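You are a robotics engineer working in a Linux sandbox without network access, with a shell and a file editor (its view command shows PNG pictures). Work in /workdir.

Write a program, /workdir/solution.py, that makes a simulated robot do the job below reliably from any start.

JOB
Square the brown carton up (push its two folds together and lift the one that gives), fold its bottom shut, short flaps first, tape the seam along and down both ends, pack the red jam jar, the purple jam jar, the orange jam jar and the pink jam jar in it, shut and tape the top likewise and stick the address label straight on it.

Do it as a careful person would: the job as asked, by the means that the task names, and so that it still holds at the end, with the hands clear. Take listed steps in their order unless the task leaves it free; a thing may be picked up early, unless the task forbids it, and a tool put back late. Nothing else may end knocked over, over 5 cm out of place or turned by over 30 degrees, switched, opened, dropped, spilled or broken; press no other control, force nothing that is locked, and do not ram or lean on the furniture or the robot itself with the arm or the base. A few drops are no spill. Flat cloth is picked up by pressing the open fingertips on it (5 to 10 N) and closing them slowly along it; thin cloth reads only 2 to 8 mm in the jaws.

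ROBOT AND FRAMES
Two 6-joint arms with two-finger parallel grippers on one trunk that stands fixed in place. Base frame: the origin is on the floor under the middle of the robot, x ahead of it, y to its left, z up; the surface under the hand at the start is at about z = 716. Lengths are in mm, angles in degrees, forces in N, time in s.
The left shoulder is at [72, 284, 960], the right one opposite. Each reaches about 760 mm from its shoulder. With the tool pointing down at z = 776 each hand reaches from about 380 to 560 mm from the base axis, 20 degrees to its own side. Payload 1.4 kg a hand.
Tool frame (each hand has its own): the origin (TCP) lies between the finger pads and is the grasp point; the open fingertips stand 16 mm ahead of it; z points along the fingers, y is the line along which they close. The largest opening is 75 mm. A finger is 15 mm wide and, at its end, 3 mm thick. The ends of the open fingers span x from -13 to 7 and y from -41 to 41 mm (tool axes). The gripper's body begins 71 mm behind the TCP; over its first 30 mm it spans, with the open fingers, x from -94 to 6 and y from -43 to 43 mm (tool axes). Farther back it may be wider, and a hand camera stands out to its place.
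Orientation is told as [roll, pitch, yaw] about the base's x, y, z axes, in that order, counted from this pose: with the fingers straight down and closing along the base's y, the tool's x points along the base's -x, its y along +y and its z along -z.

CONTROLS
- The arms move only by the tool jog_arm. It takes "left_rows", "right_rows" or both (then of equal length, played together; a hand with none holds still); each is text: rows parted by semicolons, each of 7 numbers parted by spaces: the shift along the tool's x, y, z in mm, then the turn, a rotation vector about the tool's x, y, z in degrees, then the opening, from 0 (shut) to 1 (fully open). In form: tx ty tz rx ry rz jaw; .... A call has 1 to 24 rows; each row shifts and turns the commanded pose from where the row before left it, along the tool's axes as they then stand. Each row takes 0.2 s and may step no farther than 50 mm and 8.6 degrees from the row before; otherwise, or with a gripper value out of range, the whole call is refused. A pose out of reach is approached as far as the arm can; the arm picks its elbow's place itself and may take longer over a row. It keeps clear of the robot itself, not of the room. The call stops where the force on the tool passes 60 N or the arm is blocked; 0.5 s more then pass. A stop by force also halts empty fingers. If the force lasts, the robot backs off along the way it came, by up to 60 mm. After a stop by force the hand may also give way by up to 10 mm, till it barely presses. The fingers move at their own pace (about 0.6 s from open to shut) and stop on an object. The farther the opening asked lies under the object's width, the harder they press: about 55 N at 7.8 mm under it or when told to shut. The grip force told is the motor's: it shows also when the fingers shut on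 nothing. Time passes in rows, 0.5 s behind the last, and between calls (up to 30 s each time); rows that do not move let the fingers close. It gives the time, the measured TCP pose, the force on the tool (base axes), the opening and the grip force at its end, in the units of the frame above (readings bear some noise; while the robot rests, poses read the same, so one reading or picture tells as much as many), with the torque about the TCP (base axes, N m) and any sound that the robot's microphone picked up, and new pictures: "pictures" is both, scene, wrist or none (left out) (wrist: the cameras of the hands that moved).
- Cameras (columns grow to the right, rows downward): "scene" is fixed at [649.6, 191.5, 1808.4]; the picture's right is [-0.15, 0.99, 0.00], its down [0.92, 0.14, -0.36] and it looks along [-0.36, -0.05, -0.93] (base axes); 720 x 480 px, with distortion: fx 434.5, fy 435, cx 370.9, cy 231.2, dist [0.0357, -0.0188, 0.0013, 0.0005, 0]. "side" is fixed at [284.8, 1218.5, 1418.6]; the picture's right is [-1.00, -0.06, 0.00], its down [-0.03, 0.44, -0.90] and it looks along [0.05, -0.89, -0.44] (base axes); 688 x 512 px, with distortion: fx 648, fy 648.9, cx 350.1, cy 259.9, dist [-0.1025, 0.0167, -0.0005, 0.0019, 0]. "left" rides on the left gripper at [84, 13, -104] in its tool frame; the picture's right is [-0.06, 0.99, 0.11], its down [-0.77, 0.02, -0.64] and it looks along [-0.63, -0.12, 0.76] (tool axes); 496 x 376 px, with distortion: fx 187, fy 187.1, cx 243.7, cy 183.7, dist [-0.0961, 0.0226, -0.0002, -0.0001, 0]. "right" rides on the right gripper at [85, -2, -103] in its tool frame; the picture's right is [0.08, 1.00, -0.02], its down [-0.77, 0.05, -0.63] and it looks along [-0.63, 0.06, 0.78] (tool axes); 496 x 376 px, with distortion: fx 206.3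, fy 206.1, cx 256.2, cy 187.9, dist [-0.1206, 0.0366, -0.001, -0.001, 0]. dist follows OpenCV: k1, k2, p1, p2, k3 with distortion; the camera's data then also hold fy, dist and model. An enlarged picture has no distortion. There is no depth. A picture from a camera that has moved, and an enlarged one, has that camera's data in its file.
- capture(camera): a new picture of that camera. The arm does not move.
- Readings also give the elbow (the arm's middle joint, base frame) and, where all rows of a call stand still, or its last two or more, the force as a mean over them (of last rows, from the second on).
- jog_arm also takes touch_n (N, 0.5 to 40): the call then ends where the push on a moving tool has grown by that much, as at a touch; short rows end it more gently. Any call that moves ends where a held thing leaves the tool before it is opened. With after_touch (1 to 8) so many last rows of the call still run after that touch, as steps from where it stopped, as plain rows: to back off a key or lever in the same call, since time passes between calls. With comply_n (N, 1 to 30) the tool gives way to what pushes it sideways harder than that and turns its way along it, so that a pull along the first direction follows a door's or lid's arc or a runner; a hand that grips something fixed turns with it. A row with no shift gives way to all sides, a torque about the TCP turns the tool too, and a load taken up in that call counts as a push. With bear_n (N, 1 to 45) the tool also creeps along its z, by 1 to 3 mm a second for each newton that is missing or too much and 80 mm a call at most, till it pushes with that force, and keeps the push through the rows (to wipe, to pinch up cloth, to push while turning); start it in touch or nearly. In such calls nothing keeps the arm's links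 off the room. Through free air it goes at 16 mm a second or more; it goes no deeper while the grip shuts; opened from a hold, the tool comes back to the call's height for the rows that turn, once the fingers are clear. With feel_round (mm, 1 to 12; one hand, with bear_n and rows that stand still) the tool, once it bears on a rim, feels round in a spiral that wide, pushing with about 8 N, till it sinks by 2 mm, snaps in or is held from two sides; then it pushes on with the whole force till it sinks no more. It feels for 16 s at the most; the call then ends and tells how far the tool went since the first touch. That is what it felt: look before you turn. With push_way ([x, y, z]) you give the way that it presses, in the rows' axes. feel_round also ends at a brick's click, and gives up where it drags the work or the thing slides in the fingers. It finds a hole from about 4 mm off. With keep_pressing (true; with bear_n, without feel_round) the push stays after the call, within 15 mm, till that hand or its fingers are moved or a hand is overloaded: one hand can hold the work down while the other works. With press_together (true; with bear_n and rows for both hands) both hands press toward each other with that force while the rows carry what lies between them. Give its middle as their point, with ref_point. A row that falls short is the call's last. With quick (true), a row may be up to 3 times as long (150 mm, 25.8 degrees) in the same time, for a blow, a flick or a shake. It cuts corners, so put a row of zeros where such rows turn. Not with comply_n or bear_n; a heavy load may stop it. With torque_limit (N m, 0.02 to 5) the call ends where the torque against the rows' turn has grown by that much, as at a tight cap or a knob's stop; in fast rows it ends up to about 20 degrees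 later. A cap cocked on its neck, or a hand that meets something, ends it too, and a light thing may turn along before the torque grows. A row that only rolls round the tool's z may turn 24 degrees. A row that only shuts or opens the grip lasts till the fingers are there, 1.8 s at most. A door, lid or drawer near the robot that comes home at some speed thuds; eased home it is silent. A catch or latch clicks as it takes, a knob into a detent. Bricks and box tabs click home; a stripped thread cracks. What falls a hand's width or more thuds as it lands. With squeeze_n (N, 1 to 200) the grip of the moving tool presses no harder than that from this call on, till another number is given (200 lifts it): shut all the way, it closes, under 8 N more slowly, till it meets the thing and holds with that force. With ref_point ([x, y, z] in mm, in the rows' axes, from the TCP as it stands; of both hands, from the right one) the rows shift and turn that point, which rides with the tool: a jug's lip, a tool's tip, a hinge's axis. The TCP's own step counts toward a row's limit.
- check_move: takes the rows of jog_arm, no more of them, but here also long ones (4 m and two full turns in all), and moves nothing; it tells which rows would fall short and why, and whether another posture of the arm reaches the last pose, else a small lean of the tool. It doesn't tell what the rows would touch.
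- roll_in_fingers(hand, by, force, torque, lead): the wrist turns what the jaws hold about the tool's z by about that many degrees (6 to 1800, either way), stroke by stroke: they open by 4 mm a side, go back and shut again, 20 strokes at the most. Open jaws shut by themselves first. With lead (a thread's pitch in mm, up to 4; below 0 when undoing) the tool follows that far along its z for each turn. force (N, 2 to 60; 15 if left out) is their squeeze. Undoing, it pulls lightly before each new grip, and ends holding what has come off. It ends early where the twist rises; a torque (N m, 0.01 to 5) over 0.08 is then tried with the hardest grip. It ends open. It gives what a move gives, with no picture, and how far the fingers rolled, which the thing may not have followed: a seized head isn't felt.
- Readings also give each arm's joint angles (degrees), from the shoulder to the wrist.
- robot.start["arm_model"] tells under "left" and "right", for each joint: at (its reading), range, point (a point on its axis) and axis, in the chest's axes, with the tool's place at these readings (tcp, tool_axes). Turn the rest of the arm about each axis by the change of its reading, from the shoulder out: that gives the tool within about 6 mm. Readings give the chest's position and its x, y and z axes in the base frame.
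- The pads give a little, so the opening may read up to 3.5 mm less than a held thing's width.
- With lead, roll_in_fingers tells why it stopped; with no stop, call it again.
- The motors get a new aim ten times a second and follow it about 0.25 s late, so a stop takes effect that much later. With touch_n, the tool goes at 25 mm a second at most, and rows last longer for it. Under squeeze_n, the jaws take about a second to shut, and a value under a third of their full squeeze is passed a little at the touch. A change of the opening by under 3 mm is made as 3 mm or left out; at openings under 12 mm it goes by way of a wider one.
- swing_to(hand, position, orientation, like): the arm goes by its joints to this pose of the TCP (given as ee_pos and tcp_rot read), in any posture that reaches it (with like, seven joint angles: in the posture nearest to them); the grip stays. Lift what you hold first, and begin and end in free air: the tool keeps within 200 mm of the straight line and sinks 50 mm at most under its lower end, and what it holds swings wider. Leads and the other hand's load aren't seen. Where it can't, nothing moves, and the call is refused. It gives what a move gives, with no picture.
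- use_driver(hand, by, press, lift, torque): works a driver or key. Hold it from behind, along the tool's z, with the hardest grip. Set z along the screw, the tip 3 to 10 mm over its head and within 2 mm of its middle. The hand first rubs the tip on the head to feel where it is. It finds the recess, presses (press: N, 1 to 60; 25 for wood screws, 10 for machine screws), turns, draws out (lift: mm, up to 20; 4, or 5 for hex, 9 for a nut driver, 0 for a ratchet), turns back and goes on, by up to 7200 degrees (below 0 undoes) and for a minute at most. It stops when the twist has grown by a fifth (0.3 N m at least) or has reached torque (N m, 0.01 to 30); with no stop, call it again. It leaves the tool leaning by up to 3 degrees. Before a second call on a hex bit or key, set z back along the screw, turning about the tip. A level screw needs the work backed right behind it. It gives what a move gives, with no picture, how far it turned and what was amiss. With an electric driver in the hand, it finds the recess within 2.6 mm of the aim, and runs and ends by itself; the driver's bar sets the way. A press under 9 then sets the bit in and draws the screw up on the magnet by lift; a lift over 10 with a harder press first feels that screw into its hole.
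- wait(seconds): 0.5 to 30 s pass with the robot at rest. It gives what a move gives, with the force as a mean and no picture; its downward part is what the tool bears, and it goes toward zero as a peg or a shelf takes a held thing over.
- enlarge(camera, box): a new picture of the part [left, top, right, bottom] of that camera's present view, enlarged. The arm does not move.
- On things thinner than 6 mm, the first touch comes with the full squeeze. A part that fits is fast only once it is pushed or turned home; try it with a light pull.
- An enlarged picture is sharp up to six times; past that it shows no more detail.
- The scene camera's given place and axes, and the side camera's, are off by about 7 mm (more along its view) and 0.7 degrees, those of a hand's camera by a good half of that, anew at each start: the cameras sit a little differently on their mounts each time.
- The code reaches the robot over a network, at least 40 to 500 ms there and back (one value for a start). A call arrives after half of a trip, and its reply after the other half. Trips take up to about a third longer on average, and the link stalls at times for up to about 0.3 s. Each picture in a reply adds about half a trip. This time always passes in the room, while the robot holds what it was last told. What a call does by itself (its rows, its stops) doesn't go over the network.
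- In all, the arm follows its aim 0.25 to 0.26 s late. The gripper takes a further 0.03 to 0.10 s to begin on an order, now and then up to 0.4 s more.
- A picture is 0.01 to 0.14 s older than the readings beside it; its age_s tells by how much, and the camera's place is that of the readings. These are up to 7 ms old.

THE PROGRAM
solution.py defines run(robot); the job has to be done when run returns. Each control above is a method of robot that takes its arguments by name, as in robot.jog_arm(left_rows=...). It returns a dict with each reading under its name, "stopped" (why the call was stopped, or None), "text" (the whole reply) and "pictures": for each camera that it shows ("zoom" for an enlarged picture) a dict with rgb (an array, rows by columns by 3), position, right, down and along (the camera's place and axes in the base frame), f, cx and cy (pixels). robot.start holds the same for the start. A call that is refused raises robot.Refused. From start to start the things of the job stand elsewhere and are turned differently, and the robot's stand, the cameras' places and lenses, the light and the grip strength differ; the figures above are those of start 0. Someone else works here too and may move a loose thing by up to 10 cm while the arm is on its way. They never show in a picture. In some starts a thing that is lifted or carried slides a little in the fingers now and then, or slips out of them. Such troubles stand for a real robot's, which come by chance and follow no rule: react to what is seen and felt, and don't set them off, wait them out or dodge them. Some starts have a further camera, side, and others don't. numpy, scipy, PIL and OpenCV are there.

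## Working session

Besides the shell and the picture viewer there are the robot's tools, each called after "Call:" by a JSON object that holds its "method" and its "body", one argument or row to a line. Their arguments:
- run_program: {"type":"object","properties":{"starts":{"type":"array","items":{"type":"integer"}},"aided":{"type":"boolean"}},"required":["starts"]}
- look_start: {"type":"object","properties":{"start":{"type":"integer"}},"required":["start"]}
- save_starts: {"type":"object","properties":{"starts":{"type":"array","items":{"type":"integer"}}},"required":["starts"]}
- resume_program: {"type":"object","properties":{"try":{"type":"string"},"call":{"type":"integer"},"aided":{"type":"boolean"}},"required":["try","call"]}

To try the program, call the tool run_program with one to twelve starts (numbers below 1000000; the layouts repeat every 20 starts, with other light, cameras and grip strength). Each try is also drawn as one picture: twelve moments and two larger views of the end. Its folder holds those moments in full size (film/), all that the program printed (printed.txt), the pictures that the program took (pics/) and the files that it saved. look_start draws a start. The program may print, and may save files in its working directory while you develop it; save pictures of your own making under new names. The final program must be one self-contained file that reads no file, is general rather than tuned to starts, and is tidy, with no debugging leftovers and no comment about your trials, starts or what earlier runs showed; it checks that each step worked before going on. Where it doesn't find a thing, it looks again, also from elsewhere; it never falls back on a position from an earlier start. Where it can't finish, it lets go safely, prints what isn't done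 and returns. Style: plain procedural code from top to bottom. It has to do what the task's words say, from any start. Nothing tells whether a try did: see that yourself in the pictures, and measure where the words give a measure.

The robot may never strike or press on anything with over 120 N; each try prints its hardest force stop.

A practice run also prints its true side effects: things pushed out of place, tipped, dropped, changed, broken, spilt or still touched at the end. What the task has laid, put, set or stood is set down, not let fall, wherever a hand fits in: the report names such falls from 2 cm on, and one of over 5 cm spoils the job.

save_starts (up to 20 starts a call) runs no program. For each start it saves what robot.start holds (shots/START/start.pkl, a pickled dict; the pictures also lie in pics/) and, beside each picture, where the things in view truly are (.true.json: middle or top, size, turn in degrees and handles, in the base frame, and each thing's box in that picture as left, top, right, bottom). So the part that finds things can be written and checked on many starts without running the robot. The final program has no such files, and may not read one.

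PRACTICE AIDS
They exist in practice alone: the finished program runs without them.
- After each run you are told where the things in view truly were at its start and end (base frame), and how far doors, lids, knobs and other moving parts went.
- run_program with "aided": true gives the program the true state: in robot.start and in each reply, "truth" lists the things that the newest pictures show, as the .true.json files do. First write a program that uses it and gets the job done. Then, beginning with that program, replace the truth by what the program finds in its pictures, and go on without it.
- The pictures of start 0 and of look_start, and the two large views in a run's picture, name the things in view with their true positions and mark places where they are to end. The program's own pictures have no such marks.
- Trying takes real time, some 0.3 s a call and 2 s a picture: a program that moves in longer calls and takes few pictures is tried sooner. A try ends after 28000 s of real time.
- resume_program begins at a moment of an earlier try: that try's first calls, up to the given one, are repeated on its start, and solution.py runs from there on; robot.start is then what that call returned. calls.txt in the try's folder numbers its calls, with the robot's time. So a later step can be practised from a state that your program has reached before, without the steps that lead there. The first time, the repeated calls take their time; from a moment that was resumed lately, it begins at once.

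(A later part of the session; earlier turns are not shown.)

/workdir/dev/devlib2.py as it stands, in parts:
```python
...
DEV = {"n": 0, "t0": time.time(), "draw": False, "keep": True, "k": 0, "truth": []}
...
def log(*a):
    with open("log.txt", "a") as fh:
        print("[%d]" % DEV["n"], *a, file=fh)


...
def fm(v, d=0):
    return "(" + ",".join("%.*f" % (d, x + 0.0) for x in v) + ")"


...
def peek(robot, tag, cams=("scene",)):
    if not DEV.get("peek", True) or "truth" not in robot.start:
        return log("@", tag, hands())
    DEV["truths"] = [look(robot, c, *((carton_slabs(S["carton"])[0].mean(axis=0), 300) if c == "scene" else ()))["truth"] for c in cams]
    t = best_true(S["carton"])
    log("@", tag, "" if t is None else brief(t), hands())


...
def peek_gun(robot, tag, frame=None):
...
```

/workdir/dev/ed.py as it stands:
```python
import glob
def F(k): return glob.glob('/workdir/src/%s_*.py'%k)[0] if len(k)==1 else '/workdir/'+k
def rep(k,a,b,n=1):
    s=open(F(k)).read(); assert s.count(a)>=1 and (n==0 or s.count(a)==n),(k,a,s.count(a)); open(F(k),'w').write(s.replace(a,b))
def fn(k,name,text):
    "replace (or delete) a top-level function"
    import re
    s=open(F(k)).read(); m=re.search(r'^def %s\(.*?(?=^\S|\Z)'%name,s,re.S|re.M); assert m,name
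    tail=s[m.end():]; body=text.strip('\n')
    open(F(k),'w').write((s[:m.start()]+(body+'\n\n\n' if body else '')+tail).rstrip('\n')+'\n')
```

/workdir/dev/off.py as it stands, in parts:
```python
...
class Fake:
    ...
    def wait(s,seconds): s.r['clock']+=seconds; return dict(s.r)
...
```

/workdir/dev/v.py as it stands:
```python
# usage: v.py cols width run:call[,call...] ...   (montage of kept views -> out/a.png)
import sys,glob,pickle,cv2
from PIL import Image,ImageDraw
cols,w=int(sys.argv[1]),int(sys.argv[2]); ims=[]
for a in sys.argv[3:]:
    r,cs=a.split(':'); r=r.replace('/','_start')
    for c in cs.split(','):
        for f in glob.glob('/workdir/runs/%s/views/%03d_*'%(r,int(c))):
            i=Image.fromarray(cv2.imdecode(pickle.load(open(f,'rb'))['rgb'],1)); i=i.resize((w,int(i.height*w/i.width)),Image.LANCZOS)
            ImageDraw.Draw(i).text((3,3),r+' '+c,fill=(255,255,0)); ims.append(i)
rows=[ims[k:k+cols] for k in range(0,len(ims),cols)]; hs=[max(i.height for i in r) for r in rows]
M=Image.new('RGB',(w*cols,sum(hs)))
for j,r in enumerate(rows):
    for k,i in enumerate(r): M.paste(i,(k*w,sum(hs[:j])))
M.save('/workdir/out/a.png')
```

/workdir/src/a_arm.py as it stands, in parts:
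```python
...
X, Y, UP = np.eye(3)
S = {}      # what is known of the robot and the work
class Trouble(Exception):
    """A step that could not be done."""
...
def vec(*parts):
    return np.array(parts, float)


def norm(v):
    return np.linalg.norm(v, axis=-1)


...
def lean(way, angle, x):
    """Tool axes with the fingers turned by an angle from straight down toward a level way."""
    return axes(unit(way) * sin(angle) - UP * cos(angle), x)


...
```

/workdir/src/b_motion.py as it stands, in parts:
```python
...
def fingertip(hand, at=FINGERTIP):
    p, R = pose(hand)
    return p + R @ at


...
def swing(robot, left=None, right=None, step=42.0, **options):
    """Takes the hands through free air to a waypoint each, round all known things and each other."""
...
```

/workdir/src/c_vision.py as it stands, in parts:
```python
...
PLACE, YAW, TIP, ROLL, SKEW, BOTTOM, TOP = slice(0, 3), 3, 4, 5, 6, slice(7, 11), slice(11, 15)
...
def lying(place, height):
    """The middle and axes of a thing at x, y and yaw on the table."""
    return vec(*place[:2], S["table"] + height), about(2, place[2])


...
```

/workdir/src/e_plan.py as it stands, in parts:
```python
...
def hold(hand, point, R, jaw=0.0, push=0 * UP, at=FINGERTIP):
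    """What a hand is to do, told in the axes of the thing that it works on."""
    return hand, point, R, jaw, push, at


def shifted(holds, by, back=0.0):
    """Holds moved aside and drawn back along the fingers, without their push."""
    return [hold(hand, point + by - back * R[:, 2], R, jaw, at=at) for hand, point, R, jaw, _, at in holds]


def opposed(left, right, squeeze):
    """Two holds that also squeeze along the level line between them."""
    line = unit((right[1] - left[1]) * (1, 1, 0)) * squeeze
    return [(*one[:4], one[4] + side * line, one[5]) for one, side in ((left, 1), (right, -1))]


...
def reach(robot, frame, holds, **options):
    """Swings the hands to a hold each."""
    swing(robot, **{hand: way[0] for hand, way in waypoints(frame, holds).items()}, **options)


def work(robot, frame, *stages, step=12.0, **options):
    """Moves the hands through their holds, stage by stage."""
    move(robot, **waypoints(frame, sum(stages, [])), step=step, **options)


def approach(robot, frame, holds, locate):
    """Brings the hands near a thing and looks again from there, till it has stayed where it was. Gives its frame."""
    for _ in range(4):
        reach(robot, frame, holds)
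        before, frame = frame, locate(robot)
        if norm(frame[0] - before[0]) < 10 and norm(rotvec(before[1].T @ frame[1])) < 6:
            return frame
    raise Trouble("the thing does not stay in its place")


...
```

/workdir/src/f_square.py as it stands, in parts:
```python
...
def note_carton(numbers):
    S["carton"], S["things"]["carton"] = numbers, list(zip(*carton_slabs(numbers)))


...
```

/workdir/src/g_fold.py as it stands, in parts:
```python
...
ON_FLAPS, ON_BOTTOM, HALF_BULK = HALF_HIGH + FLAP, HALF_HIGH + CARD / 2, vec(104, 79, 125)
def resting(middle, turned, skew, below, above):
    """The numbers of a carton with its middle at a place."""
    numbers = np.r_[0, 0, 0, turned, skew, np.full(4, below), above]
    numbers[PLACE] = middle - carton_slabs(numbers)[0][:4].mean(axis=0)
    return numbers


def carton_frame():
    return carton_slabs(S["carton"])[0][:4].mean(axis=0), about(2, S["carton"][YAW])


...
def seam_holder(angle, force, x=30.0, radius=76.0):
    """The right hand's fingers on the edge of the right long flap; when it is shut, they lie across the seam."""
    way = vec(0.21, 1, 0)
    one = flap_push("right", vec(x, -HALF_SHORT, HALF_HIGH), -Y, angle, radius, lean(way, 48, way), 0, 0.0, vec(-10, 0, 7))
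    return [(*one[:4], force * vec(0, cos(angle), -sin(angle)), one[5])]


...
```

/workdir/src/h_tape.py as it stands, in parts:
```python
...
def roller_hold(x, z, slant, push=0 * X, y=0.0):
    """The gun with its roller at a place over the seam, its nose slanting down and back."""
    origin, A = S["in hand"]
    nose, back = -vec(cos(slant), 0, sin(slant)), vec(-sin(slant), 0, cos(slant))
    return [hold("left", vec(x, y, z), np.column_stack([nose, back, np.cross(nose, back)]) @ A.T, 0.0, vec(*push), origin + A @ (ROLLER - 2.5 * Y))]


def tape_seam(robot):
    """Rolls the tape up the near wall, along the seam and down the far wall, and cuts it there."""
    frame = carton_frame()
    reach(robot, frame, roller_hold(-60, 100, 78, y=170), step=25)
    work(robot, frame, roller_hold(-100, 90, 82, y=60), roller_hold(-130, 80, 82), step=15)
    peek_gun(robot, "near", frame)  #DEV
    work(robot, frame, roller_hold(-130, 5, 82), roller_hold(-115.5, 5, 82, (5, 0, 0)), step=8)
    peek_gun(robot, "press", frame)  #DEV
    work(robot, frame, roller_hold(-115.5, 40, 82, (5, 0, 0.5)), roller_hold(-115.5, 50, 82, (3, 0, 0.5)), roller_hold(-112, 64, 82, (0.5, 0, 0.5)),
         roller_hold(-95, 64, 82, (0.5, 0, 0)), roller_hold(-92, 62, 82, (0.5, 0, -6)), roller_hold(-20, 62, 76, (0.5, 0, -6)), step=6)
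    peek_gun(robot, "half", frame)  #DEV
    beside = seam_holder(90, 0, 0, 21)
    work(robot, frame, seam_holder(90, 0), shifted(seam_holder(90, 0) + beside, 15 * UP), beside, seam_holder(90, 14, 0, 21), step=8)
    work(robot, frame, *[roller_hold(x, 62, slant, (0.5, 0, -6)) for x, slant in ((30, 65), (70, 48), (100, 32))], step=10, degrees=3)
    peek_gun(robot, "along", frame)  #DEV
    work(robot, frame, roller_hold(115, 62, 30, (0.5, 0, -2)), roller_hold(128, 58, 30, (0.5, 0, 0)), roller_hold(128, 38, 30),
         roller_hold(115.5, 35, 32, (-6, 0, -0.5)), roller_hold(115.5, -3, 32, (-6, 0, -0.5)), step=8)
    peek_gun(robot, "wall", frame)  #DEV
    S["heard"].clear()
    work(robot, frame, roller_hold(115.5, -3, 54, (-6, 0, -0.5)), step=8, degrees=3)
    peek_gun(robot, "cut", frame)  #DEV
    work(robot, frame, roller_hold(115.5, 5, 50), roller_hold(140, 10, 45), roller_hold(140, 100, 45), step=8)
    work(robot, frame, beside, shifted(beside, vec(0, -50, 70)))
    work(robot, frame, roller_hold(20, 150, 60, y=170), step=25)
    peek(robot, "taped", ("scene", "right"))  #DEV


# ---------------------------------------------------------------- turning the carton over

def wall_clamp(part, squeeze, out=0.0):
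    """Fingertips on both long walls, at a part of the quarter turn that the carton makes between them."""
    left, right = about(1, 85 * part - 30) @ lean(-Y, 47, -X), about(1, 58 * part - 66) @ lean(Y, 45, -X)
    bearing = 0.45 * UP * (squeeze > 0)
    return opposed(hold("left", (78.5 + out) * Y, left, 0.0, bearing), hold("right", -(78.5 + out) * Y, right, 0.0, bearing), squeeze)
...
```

```bash
cd /workdir && cat > /tmp/e.py <<'E'
exec(open('/workdir/dev/ed.py').read())
fn('h','tape_seam','''
def tape_seam(robot):
    """Rolls the tape up the near wall, along the seam and down the far wall, and cuts it there."""
    frame = carton_frame()
    reach(robot, frame, roller_hold(-60, 100, 78, y=170), step=25)
    home_in(robot, frame, roller_hold(-100, 90, 82, y=60) + roller_hold(-135, 80, 82), step=15)
    peek_gun(robot, "near", frame)  #DEV
    frame = home_in(robot, frame, roller_hold(-135, 0, 82) + roller_hold(-115.5, 0, 82, (5, 0, 0)), X)
    peek_gun(robot, "press", frame)  #DEV
    S["heard"].clear()
    home_in(robot, frame, roller_hold(-115.5, 42, 82, (5, 0, 1)) + roller_hold(-112, 62, 82, (3, 0, 0.5)) + roller_hold(-84, 64, 82, (1, 0, 0)), step=6)
    peek_gun(robot, "edge", frame)  #DEV
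    frame = home_in(robot, frame, roller_hold(-80, 62, 82, (1, 0, -6)) + roller_hold(-25, 62, 76, (1, 0, -6)), UP, step=6)
    peek_gun(robot, "half", frame)  #DEV
    if "rip" not in S["heard"] or "snap" in S["heard"]:
        raise Trouble("the tape did not run")
    beside = seam_holder(90, 0, 0, 21)
    work(robot, frame, seam_holder(90, 0), shifted(seam_holder(90, 0) + beside, 15 * UP), beside, seam_holder(90, 14, 0, 21), step=8)
    frame = home_in(robot, frame, sum((roller_hold(x, 62, slant, (1, 0, -6)) for x, slant in ((30, 65), (65, 48), (90, 32))), []), UP, degrees=3)
    peek_gun(robot, "along", frame)  #DEV
    home_in(robot, frame, roller_hold(108, 62, 30, (1, 0, -2)) + roller_hold(126, 56, 30, (1, 0, -0.5)) + roller_hold(126, 34, 30, (0, 0, -1)))
    peek_gun(robot, "over", frame)  #DEV
    frame = home_in(robot, frame, roller_hold(115.5, 32, 32, (-6, 0, -1)) + roller_hold(115.5, -3, 32, (-6, 0, -1)), X)
    peek_gun(robot, "wall", frame)  #DEV
    for slant in (54, 60, 66):
        if "snap" not in S["heard"]:
            work(robot, frame, roller_hold(115.5, -3, slant, (-6, 0, -1)), step=8, degrees=3)
    peek_gun(robot, "cut", frame)  #DEV
    work(robot, frame, roller_hold(115.5, 5, 50), roller_hold(140, 10, 45), roller_hold(140, 100, 45), step=8)
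    work(robot, frame, beside, shifted(beside, vec(0, -50, 70)))
    work(robot, frame, roller_hold(20, 150, 60, y=170), step=25)
    peek(robot, "taped", ("scene", "right"))  #DEV
''')
rep('e','''def approach(robot''','''def home_in(robot, frame, holds, touch=0 * X, step=8.0, **options):
    """Moves a hand through holds and on, till it has made up its lag behind the last one.
    Gives the frame, moved to where the hand met the thing in the direction of a touch."""
    hand, point, R, jaw, push, at = holds[-1]
    work(robot, frame, holds, step=step, **options)
    lead = 0 * X
    for _ in range(4):
        lag = point - (fingertip(hand, at) - frame[0]) @ frame[1]
        met = touch * (lag @ touch)
        log("   lag", fm(lag))  #DEV
        if norm(lag) > 45:
            break
        if norm(lag - met) < 6:
            return frame[0] - frame[1] @ met, frame[1]
        lead = lead + 0.8 * (lag - met)
        work(robot, frame, [hold(hand, point + lead, R, jaw, push, at)], step=step)
    if norm(lag - met) > 15:
        raise Trouble("the hand is held back")
    return frame[0] - frame[1] @ met, frame[1]


def approach(robot''')
E
python3 /tmp/e.py && dev/rs 071/8 205 'tape_seam(robot)
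lay_gun(robot, True, S["park"])'
```

```text
(no output)
```

Call:
{"method": "resume_program", "body": {
  "try": "071_start8",
  "call": 205,
  "aided": true
}}

```text
start 8: the program ran to its end; ended at 440 s after 21 calls; force stops 0; side effects: jam carton back bottom is still touched; jam gun is still touched; picture: runs/072_start8/film.png
truly, at the start (base frame, mm): brown carton middle [490.0, 56.0, 728.0], turned -92.0 degrees; jam jar middle [404.0, -410.0, 764.0], turned 81.0 degrees; brown carton inside top [448.0, 58.0, 805.0], turned -92.0 degrees; jam jar middle [425.0, -314.0, 764.0], turned 14.0 degrees; jam jar middle [522.0, -363.0, 764.0], turned -23.0 degrees; jam jar middle [469.0, -422.0, 764.0], turned -18.0 degrees; address label middle [417.0, 453.0, 802.0], turned -76.0 degrees; hand towel middle [326.0, -770.0, 887.0], its own corners [[190.0, -1007.0, 887.0], [488.0, -983.0, 887.0], [457.0, -541.0, 887.0], [159.0, -565.0, 887.0]], 100% lying open; soap bar drawer middle [352.0, -704.0, 782.0], slid to 0.0 (shut 0.0, open 270.0); label feeder middle [442.0, 459.0, 764.0], turned -76.0 degrees; red tape gun middle [457.0, 305.0, 755.0], turned -5.0 degrees; jar tray middle [469.0, -369.0, 733.0], turned -112.0 degrees; brown carton left bottom flap middle [408.0, 84.0, 735.0], turned to 0.0 degrees (shut 90.0, open 0.0)
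truly, at the end (base frame, mm): brown carton middle [350.0, 93.0, 850.0], turned -149.0 degrees; jam jar middle [404.0, -410.0, 764.0], turned 81.0 degrees; brown carton inside top [389.0, 27.0, 893.0], turned -149.0 degrees; jam jar middle [425.0, -314.0, 764.0], turned 14.0 degrees; jam jar middle [522.0, -363.0, 764.0], turned -23.0 degrees; jam jar middle [469.0, -422.0, 764.0], turned -18.0 degrees; address label middle [417.0, 453.0, 802.0], turned -76.0 degrees; brown carton back bottom flap middle [408.0, -6.0, 900.0], turned to 87.7 degrees (shut 90.0, open 0.0); brown carton back wall middle [427.0, -39.0, 850.0], turned to 90.3 degrees (shut 90.0, open 0.0); red tape gun middle [548.0, 137.0, 1005.0], turned -143.0 degrees; brown carton left bottom flap middle [443.0, 60.0, 895.0], turned to 89.6 degrees (shut 90.0, open 0.0); brown carton right bottom flap middle [334.0, -5.0, 895.0], turned to 89.6 degrees (shut 90.0, open 0.0); brown carton front bottom flap middle [369.0, 61.0, 900.0], turned to 88.2 degrees (shut 90.0, open 0.0); brown carton left wall middle [476.0, 79.0, 850.0], turned to 89.7 degrees (shut 90.0, open 0.0); brown carton right wall middle [301.0, -25.0, 850.0], turned to 89.7 degrees (shut 90.0, open 0.0); brown carton back top flap middle [428.0, -39.0, 764.0], turned to -0.0 degrees (shut 90.0, open 0.0)
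truly, parts that move: soap bar drawer slides from 0 (shut) to 270 (open) mm: 0 at the start, 0 to 0 on the way, 0 at the end; brown carton left bottom flap turns from 90 (shut) to 0 (open) degrees: 0 at the start, 0 to 89.6 on the way, 89.6 at the end; brown carton back bottom flap turns from 90 (shut) to 0 (open) degrees: 86.4 at the start, 86.4 to 87.7 on the way, 87.7 at the end; brown carton front bottom flap turns from 90 (shut) to 0 (open) degrees: 87.6 at the start, 87.6 to 88.3 on the way, 88.2 at the end; brown carton right bottom flap turns from 90 (shut) to 0 (open) degrees: 89.6 at the start, 89.6 to 89.6 on the way, 89.6 at the end; brown carton left wall turns from 90 (shut) to 0 (open) degrees: 91.3 at the start, 89.7 to 91.3 on the way, 89.7 at the end; brown carton back wall turns from 90 (shut) to 0 (open) degrees: 88.7 at the start, 88.7 to 90.3 on the way, 90.3 at the end; brown carton right wall turns from 90 (shut) to 0 (open) degrees: 91.3 at the start, 89.7 to 91.3 on the way, 89.7 at the end
calls 226 real 176
```

```bash
cd /workdir && dev/l 072 193 8; ls runs/072_start8/views | tr '\n' ' '
```

```text
== 8
[207]    lag (-3,-4,4)
[208]    lag (0,3,-3)
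[209] @ near gun (241,-56,1075) y-147 t90 in hand (6,1,8) roller (-135,-3,83) F (0,0,0) R (32,10,57) g21.9 []
[210]    lag (-7,2,0)
[211] @ press gun (256,-44,992) y-145 t91 in hand (6,6,9) roller (-116,-2,0) F (4,1,1) R (25,10,57) g21.9 []
[212]    >> heard: rip, rip
[212]    lag (-14,5,-7)
[213]    lag (-6,7,-7)
[214]    lag (-3,5,-6)
[215]    lag (-1,3,-6)
[216]    >> heard: rip
[217] @ edge gun (281,-20,1060) y-100 t95 in hand (5,1,7) roller (-83,-4,70) F (0,1,-2) R (25,10,57) g21.9 ['rip', 'rip', 'rip']
[218]    >> heard: rip, rip
[218]    lag (-6,4,-4)
[219]    lag (-6,3,-4)
[220]    lag (-4,0,-4)
[221] @ half gun (351,17,1064) y-137 t92 in hand (2,2,6) roller (-21,0,62) F (0,1,-6) R (25,9,53) g21.9 ['rip', 'rip', 'rip', 'rip']
[224]    >> heard: rip, rip
[225]    >> heard: rip, rip, rip
[225]    lag (-26,5,21)
[226]    lag (-24,4,39)
[226] TROUBLE the hand is held back
209_left.pkl 211_left.pkl 217_left.pkl 221_left.pkl 
```

```bash
cd /workdir && cat > /tmp/e.py <<'E'
exec(open('/workdir/dev/ed.py').read())
rep('h','''roller_hold(-112, 62, 82, (3, 0, 0.5)) + roller_hold(-84, 64, 82, (1, 0, 0)), step=6)''','''roller_hold(-112, 60, 82, (3, 0, 0.5)) + roller_hold(-84, 66, 82), step=6)''')
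rep('h','''roller_hold(-80, 62, 82, (1, 0, -6)) + roller_hold(-25, 62, 76, (1, 0, -6))''','''roller_hold(-80, 62, 82, (0.5, 0, -6)) + roller_hold(-25, 62, 76, (0.5, 0, -6))''')
rep('h','''    frame = home_in(robot, frame, sum((roller_hold(x, 62, slant, (1, 0, -6)) for x, slant in ((30, 65), (65, 48), (90, 32))), []), UP, degrees=3)
''','''    frame = home_in(robot, frame, roller_hold(30, 62, 65, (0.5, 0, -6)) + roller_hold(55, 62, 50, (0.5, 0, -6)), UP, degrees=3)
''')
rep('h','''    home_in(robot, frame, roller_hold(108, 62, 30, (1, 0, -2)) + roller_hold(126, 56, 30, (1, 0, -0.5)) + roller_hold(126, 34, 30, (0, 0, -1)))
''','''    home_in(robot, frame, roller_hold(85, 62, 32, (0, 0, -5)) + roller_hold(108, 62, 30, (0, 0, -2)) + roller_hold(124, 56, 30) + roller_hold(124, 34, 30), degrees=3)
''')
E
python3 /tmp/e.py && dev/rs 071/8 205 'tape_seam(robot)
lay_gun(robot, True, S["park"])
watch_carton(robot)
peek(robot, "end", ("scene", "left", "right"))'
```

```text
(no output)
```

Call:
{"method": "resume_program", "body": {
  "try": "071_start8",
  "call": 205,
  "aided": true
}}

```text
start 8: the program ran to its end; ended at 473 s after 38 calls; force stops 0; side effects: none; picture: runs/073_start8/film.png
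truly, at the start (base frame, mm): brown carton middle [490.0, 56.0, 728.0], turned -92.0 degrees; jam jar middle [404.0, -410.0, 764.0], turned 81.0 degrees; brown carton inside top [448.0, 58.0, 805.0], turned -92.0 degrees; jam jar middle [425.0, -314.0, 764.0], turned 14.0 degrees; jam jar middle [522.0, -363.0, 764.0], turned -23.0 degrees; jam jar middle [469.0, -422.0, 764.0], turned -18.0 degrees; address label middle [417.0, 453.0, 802.0], turned -76.0 degrees; hand towel middle [326.0, -770.0, 887.0], its own corners [[190.0, -1007.0, 887.0], [488.0, -983.0, 887.0], [457.0, -541.0, 887.0], [159.0, -565.0, 887.0]], 100% lying open; soap bar drawer middle [352.0, -704.0, 782.0], slid to 0.0 (shut 0.0, open 270.0); label feeder middle [442.0, 459.0, 764.0], turned -76.0 degrees; red tape gun middle [457.0, 305.0, 755.0], turned -5.0 degrees; jar tray middle [469.0, -369.0, 733.0], turned -112.0 degrees; brown carton left bottom flap middle [408.0, 84.0, 735.0], turned to 0.0 degrees (shut 90.0, open 0.0)
truly, at the end (base frame, mm): brown carton middle [341.0, 89.0, 850.0], turned -147.0 degrees; jam jar middle [404.0, -410.0, 764.0], turned 81.0 degrees; brown carton inside top [383.0, 24.0, 893.0], turned -147.0 degrees; jam jar middle [425.0, -314.0, 764.0], turned 14.0 degrees; jam jar middle [522.0, -363.0, 764.0], turned -23.0 degrees; jam jar middle [469.0, -422.0, 764.0], turned -18.0 degrees; address label middle [417.0, 453.0, 802.0], turned -76.0 degrees; brown carton front bottom flap middle [362.0, 57.0, 900.0], turned to 88.1 degrees (shut 90.0, open 0.0); brown carton right bottom flap middle [329.0, -10.0, 895.0], turned to 89.6 degrees (shut 90.0, open 0.0); brown carton right wall middle [297.0, -31.0, 850.0], turned to 89.8 degrees (shut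 90.0, open 0.0); brown carton back bottom flap middle [403.0, -9.0, 900.0], turned to 87.7 degrees (shut 90.0, open 0.0); brown carton left bottom flap middle [436.0, 58.0, 895.0], turned to 89.6 degrees (shut 90.0, open 0.0); brown carton back wall middle [424.0, -41.0, 850.0], turned to 90.2 degrees (shut 90.0, open 0.0); brown carton right top flap middle [297.0, -30.0, 768.0], turned to 1.0 degrees (shut 90.0, open 0.0); brown carton left wall middle [468.0, 79.0, 850.0], turned to 89.8 degrees (shut 90.0, open 0.0); brown carton front top flap middle [342.0, 88.0, 764.0], turned to 1.8 degrees (shut 90.0, open 0.0)
truly, parts that move: soap bar drawer slides from 0 (shut) to 270 (open) mm: 0 at the start, 0 to 0 on the way, 0 at the end; brown carton left bottom flap turns from 90 (shut) to 0 (open) degrees: 0 at the start, 0 to 89.6 on the way, 89.6 at the end; brown carton back bottom flap turns from 90 (shut) to 0 (open) degrees: 86.6 at the start, 86.6 to 87.7 on the way, 87.7 at the end; brown carton front bottom flap turns from 90 (shut) to 0 (open) degrees: 87.8 at the start, 87.8 to 88.1 on the way, 88.1 at the end; brown carton right bottom flap turns from 90 (shut) to 0 (open) degrees: 89.6 at the start, 89.6 to 89.6 on the way, 89.6 at the end; brown carton left wall turns from 90 (shut) to 0 (open) degrees: 91.3 at the start, 89.7 to 91.3 on the way, 89.8 at the end; brown carton back wall turns from 90 (shut) to 0 (open) degrees: 88.7 at the start, 88.7 to 90.3 on the way, 90.2 at the end; brown carton right wall turns from 90 (shut) to 0 (open) degrees: 91.3 at the start, 89.7 to 91.3 on the way, 89.8 at the end
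calls 243 real 204
```

```bash
cd /workdir && dev/l 073 193 8; ls runs/073_start8/views | tr '\n' ' '
```

```text
== 8
[207]    lag (-3,-4,4)
[208]    lag (0,3,-3)
[209] @ near gun (241,-56,1075) y-147 t90 in hand (6,1,8) roller (-135,-3,83) F (0,0,0) R (32,10,57) g21.9 []
[210]    lag (-7,2,0)
[211] @ press gun (256,-44,992) y-145 t91 in hand (6,6,9) roller (-116,-2,0) F (4,1,1) R (25,10,57) g21.9 []
[212]    >> heard: rip, rip
[212]    lag (-4,4,-4)
[213]    lag (-3,4,-4)
[214]    lag (0,3,-4)
[215] @ edge gun (287,-23,1062) y-128 t92 in hand (5,2,8) roller (-84,-3,70) F (0,1,0) R (25,10,57) g21.9 ['rip', 'rip']
[216]    >> heard: rip, rip, rip
[216]    lag (2,3,-4)
[217] @ half gun (350,11,1064) y-143 t92 in hand (3,4,6) roller (-27,-3,62) F (1,0,-6) R (25,9,53) g21.9 ['rip', 'rip', 'rip', 'rip']
[217]    !! ARMS 15 / 36 2
[220]    >> heard: rip, rip, rip
[220]    lag (-5,3,2)
[221] @ along gun (479,88,1056) y-147 t91 in hand (5,3,5) roller (60,-3,62) F (0,0,-6) R (3,-42,55) g21.9 ['rip', 'rip', 'rip', 'rip']
[222]    >> heard: rip
[222]    lag (-3,2,-1)
[223] @ over gun (577,149,1003) y-147 t91 in hand (4,0,5) roller (127,-2,35) F (-1,0,-1) R (3,-42,55) g21.9 ['rip', 'rip', 'rip', 'rip']
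[224]    >> heard: rip, rip
[224]    lag (8,-5,0)
[225] @ wall gun (562,145,965) y-149 t91 in hand (1,-2,7) roller (115,5,-3) F (-6,-1,-2) R (10,-41,55) g21.9 ['rip', 'rip', 'rip', 'rip']
[226]    >> heard: snap
[227] @ cut gun (517,119,984) y-148 t90 in hand (1,-2,6) roller (110,5,-10) F (-6,0,-1) R (6,-40,55) g21.9 ['rip', 'rip', 'rip', 'snap']
[233] @ taped (341,89,850) y33 sk90 (_,_,0,_)(88,90,88,90) L(379,199,451) F(-3,2,-3) g22 R(437,-49,256) F(1,0,0) g0
[239] @ laid gun (329,323,755) y-52 t0 g59.8 ['rip', 'rip', 'rip', 'snap']
[243] @ end (341,89,850) y33 sk90 (2,_,_,1)(88,90,88,90) L(267,126,290) F(0,0,0) g60 R(252,-107,290) F(0,0,0) g0
209_left.pkl 211_left.pkl 215_left.pkl 217_left.pkl 221_left.pkl 223_left.pkl 225_left.pkl 227_left.pkl 232_scene.pkl 233_right.pkl 239_left.pkl 241_scene.pkl 242_left.pkl 243_right.pkl 
```

```bash
cd /workdir && python3 dev/v.py 3 600 073/8:241,242,243
```

```text
(no output)
```

View /workdir/out/a.png

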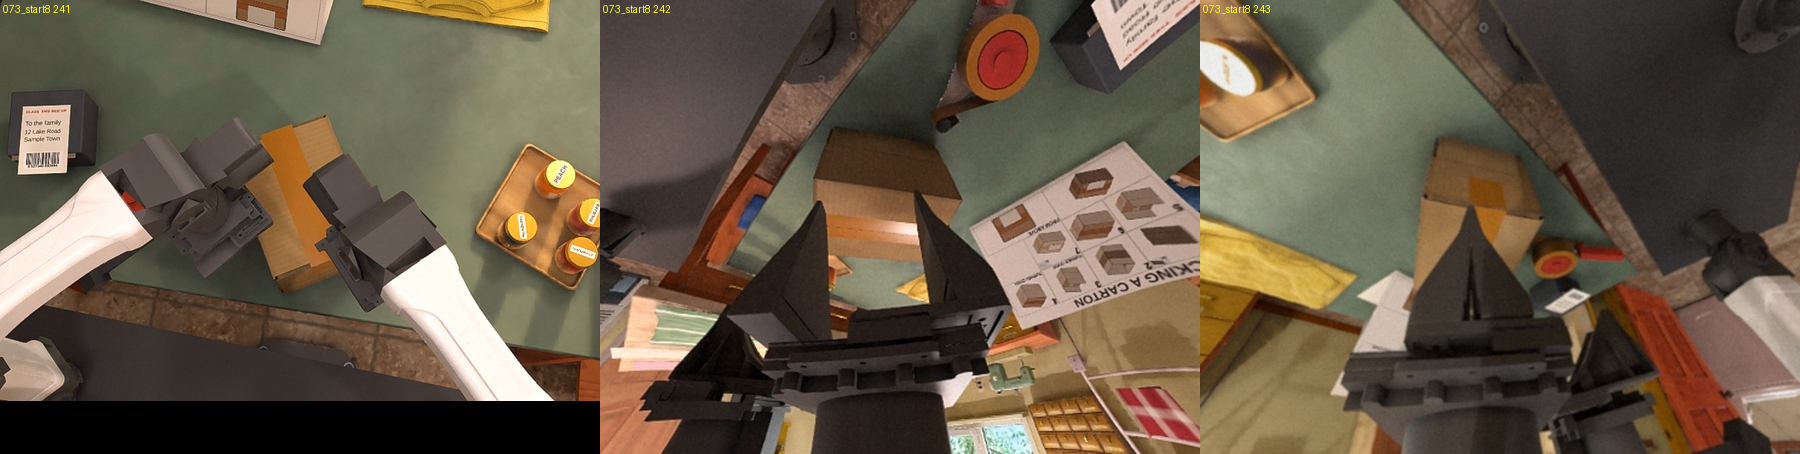

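```bash
cd /workdir && cat > /tmp/e.py <<'E'
exec(open('/workdir/dev/ed.py').read())
fn('h','wall_clamp','''
def wall_clamp(x, z, squeeze, out=0.0, bearing=0.0):
    """Fingertips on both long walls, between which the carton can swing."""
    return opposed(hold("left", vec(x, 78.5 + out, z), lean(vec(0.3, -1, 0), 48, -X), 0.0, UP * bearing),
                   hold("right", vec(x, -78.5 - out, z), lean(vec(0.3, 1, 0), 48, -X), 0.0, UP * bearing), squeeze)
''')
fn('h','quarter_turn','')
fn('h','tumbled','')
fn('h','turn_over','''
def turn_over(robot):
    """Lifts the carton by two points under its middle of mass, so that its bottom swings down, and sets it down on that."""
    frame = approach(robot, carton_frame(), wall_clamp(-25, 90, 0, 40), see_standing)
    goal = lying(S["spot"], 0)
    work(robot, frame, wall_clamp(-25, -60, 0, 30), wall_clamp(-25, -60, 0), wall_clamp(-25, -60, 5), step=10)
    peek(robot, "clamped")  #DEV
    work(robot, goal, wall_clamp(-45, 190, 5, 0, 0.5), step=10)
    S["carton"][TIP] = -90
    peek(robot, "lifted", ("scene", "left"))  #DEV
    robot.wait(seconds=3)
    peek(robot, "swung", ("scene", "left"))  #DEV
    work(robot, goal, wall_clamp(-45, 165, 5), wall_clamp(-10, 140, 5), wall_clamp(25, 106, 5), step=6)
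    peek(robot, "down", ("scene", "left"))  #DEV
    work(robot, goal, wall_clamp(25, 110, 0), wall_clamp(25, 115, 0, 35), wall_clamp(25, 230, 0, 45))
    note_carton(resting(lying(S["spot"], ON_BOTTOM)[0], (S["spot"][2], 90, 0), 90, 90, np.zeros(4)))
''')
E
python3 /tmp/e.py && dev/rs 073/8 243 'turn_over(robot)
watch_carton(robot)
see_standing(robot)'
```

```text
(no output)
```

Call:
{"method": "resume_program", "body": {
  "try": "073_start8",
  "call": 243,
  "aided": true
}}

```text
start 8: the program ran to its end; ended at 506 s after 20 calls; force stops 0; side effects: none; picture: runs/074_start8/film.png
truly, at the start (base frame, mm): brown carton middle [490.0, 56.0, 728.0], turned -92.0 degrees; jam jar middle [404.0, -410.0, 764.0], turned 81.0 degrees; brown carton inside top [448.0, 58.0, 805.0], turned -92.0 degrees; jam jar middle [425.0, -314.0, 764.0], turned 14.0 degrees; jam jar middle [522.0, -363.0, 764.0], turned -23.0 degrees; jam jar middle [469.0, -422.0, 764.0], turned -18.0 degrees; address label middle [417.0, 453.0, 802.0], turned -76.0 degrees; hand towel middle [326.0, -770.0, 887.0], its own corners [[190.0, -1007.0, 887.0], [488.0, -983.0, 887.0], [457.0, -541.0, 887.0], [159.0, -565.0, 887.0]], 100% lying open; soap bar drawer middle [352.0, -704.0, 782.0], slid to 0.0 (shut 0.0, open 270.0); label feeder middle [442.0, 459.0, 764.0], turned -76.0 degrees; red tape gun middle [457.0, 305.0, 755.0], turned -5.0 degrees; jar tray middle [469.0, -369.0, 733.0], turned -112.0 degrees; brown carton left bottom flap middle [408.0, 84.0, 735.0], turned to 0.0 degrees (shut 90.0, open 0.0)
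truly, at the end (base frame, mm): brown carton middle [341.0, 81.0, 783.0], turned 34.0 degrees; jam jar middle [404.0, -410.0, 764.0], turned 81.0 degrees; brown carton inside top [383.0, 19.0, 737.0], turned 34.0 degrees; jam jar middle [425.0, -314.0, 764.0], turned 14.0 degrees; jam jar middle [522.0, -363.0, 764.0], turned -23.0 degrees; jam jar middle [469.0, -422.0, 764.0], turned -18.0 degrees; address label middle [417.0, 453.0, 802.0], turned -76.0 degrees; brown carton front top flap middle [344.0, 77.0, 869.0], turned to 1.5 degrees (shut 90.0, open 0.0); brown carton left top flap middle [302.0, -42.0, 862.0], turned to 1.1 degrees (shut 90.0, open 0.0); brown carton back top flap middle [428.0, -48.0, 863.0], turned to 1.5 degrees (shut 90.0, open 0.0); brown carton left wall middle [300.0, -39.0, 780.0], turned to 89.7 degrees (shut 90.0, open 0.0); brown carton right top flap middle [470.0, 71.0, 862.0], turned to 1.0 degrees (shut 90.0, open 0.0); brown carton back wall middle [427.0, -46.0, 776.0], turned to 90.3 degrees (shut 90.0, open 0.0); brown carton left bottom flap middle [330.0, -16.0, 735.0], turned to 89.6 degrees (shut 90.0, open 0.0); brown carton front bottom flap middle [361.0, 51.0, 732.0], turned to 88.0 degrees (shut 90.0, open 0.0); brown carton right wall middle [469.0, 74.0, 780.0], turned to 89.7 degrees (shut 90.0, open 0.0)
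truly, parts that move: soap bar drawer slides from 0 (shut) to 270 (open) mm: 0 at the start, 0 to 0 on the way, 0 at the end; brown carton left bottom flap turns from 90 (shut) to 0 (open) degrees: 0 at the start, 0 to 89.6 on the way, 89.6 at the end; brown carton back bottom flap turns from 90 (shut) to 0 (open) degrees: 86.6 at the start, 86.6 to 87.7 on the way, 87.6 at the end; brown carton front bottom flap turns from 90 (shut) to 0 (open) degrees: 87.8 at the start, 87.8 to 88.1 on the way, 88 at the end; brown carton right bottom flap turns from 90 (shut) to 0 (open) degrees: 89.6 at the start, 89.6 to 89.6 on the way, 89.6 at the end; brown carton left wall turns from 90 (shut) to 0 (open) degrees: 91.3 at the start, 89.7 to 91.3 on the way, 89.7 at the end; brown carton back wall turns from 90 (shut) to 0 (open) degrees: 88.7 at the start, 88.7 to 90.3 on the way, 90.3 at the end; brown carton right wall turns from 90 (shut) to 0 (open) degrees: 91.3 at the start, 89.7 to 91.3 on the way, 89.7 at the end
calls 263 real 265
```

```bash
cd /workdir && dev/l 074 193 8; python3 dev/v.py 4 450 074/8:$(ls runs/074_start8/views | cut -d_ -f1 | tr '\n' ',' | sed 's/,$//')
```

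```text
== 8
[247] see 3 (343,90,850) y33 sk90 (0,0,0,0)(90,90,90,90) (0.73,0.73) sd1.0 ERR (1,1,0) y0 sk0 (-2,_,0,_)(2,0,2,0)
[247]    ~lean l 19
[249] @ clamped (341,89,850) y33 sk90 (2,_,3,1)(88,90,88,90) L(320,77,67) F(4,-6,-2) g0 R(406,-54,63) F(-2,4,0) g0
[252] @ lifted (395,-56,845) y28 t-88 r0 sk90 (4,1,2,1)(88,90,88,_) L(324,79,188) F(1,-3,2) g0 R(396,-59,187) F(-1,4,1) g0
[255] @ swung (385,-61,840) y28 t-88 r0 sk90 (4,1,2,1)(88,90,88,_) L(324,79,188) F(1,-3,2) g0 R(396,-59,187) F(-1,4,1) g0
[258] @ down (427,-46,777) y34 t-88 r0 sk90 (4,1,2,1)(88,90,88,_) L(376,104,109) F(4,-4,-2) g0 R(462,-27,116) F(-2,6,-2) g0
[263] see 3 (343,81,776) y33 sk90 (90,90,90,90)(0,-2,-2,0) (0.80) sd0.8 ERR (2,0,-7) y-1 t-2 r0 sk0 (2,_,_,0)(-1,-3,-4,-1)
```

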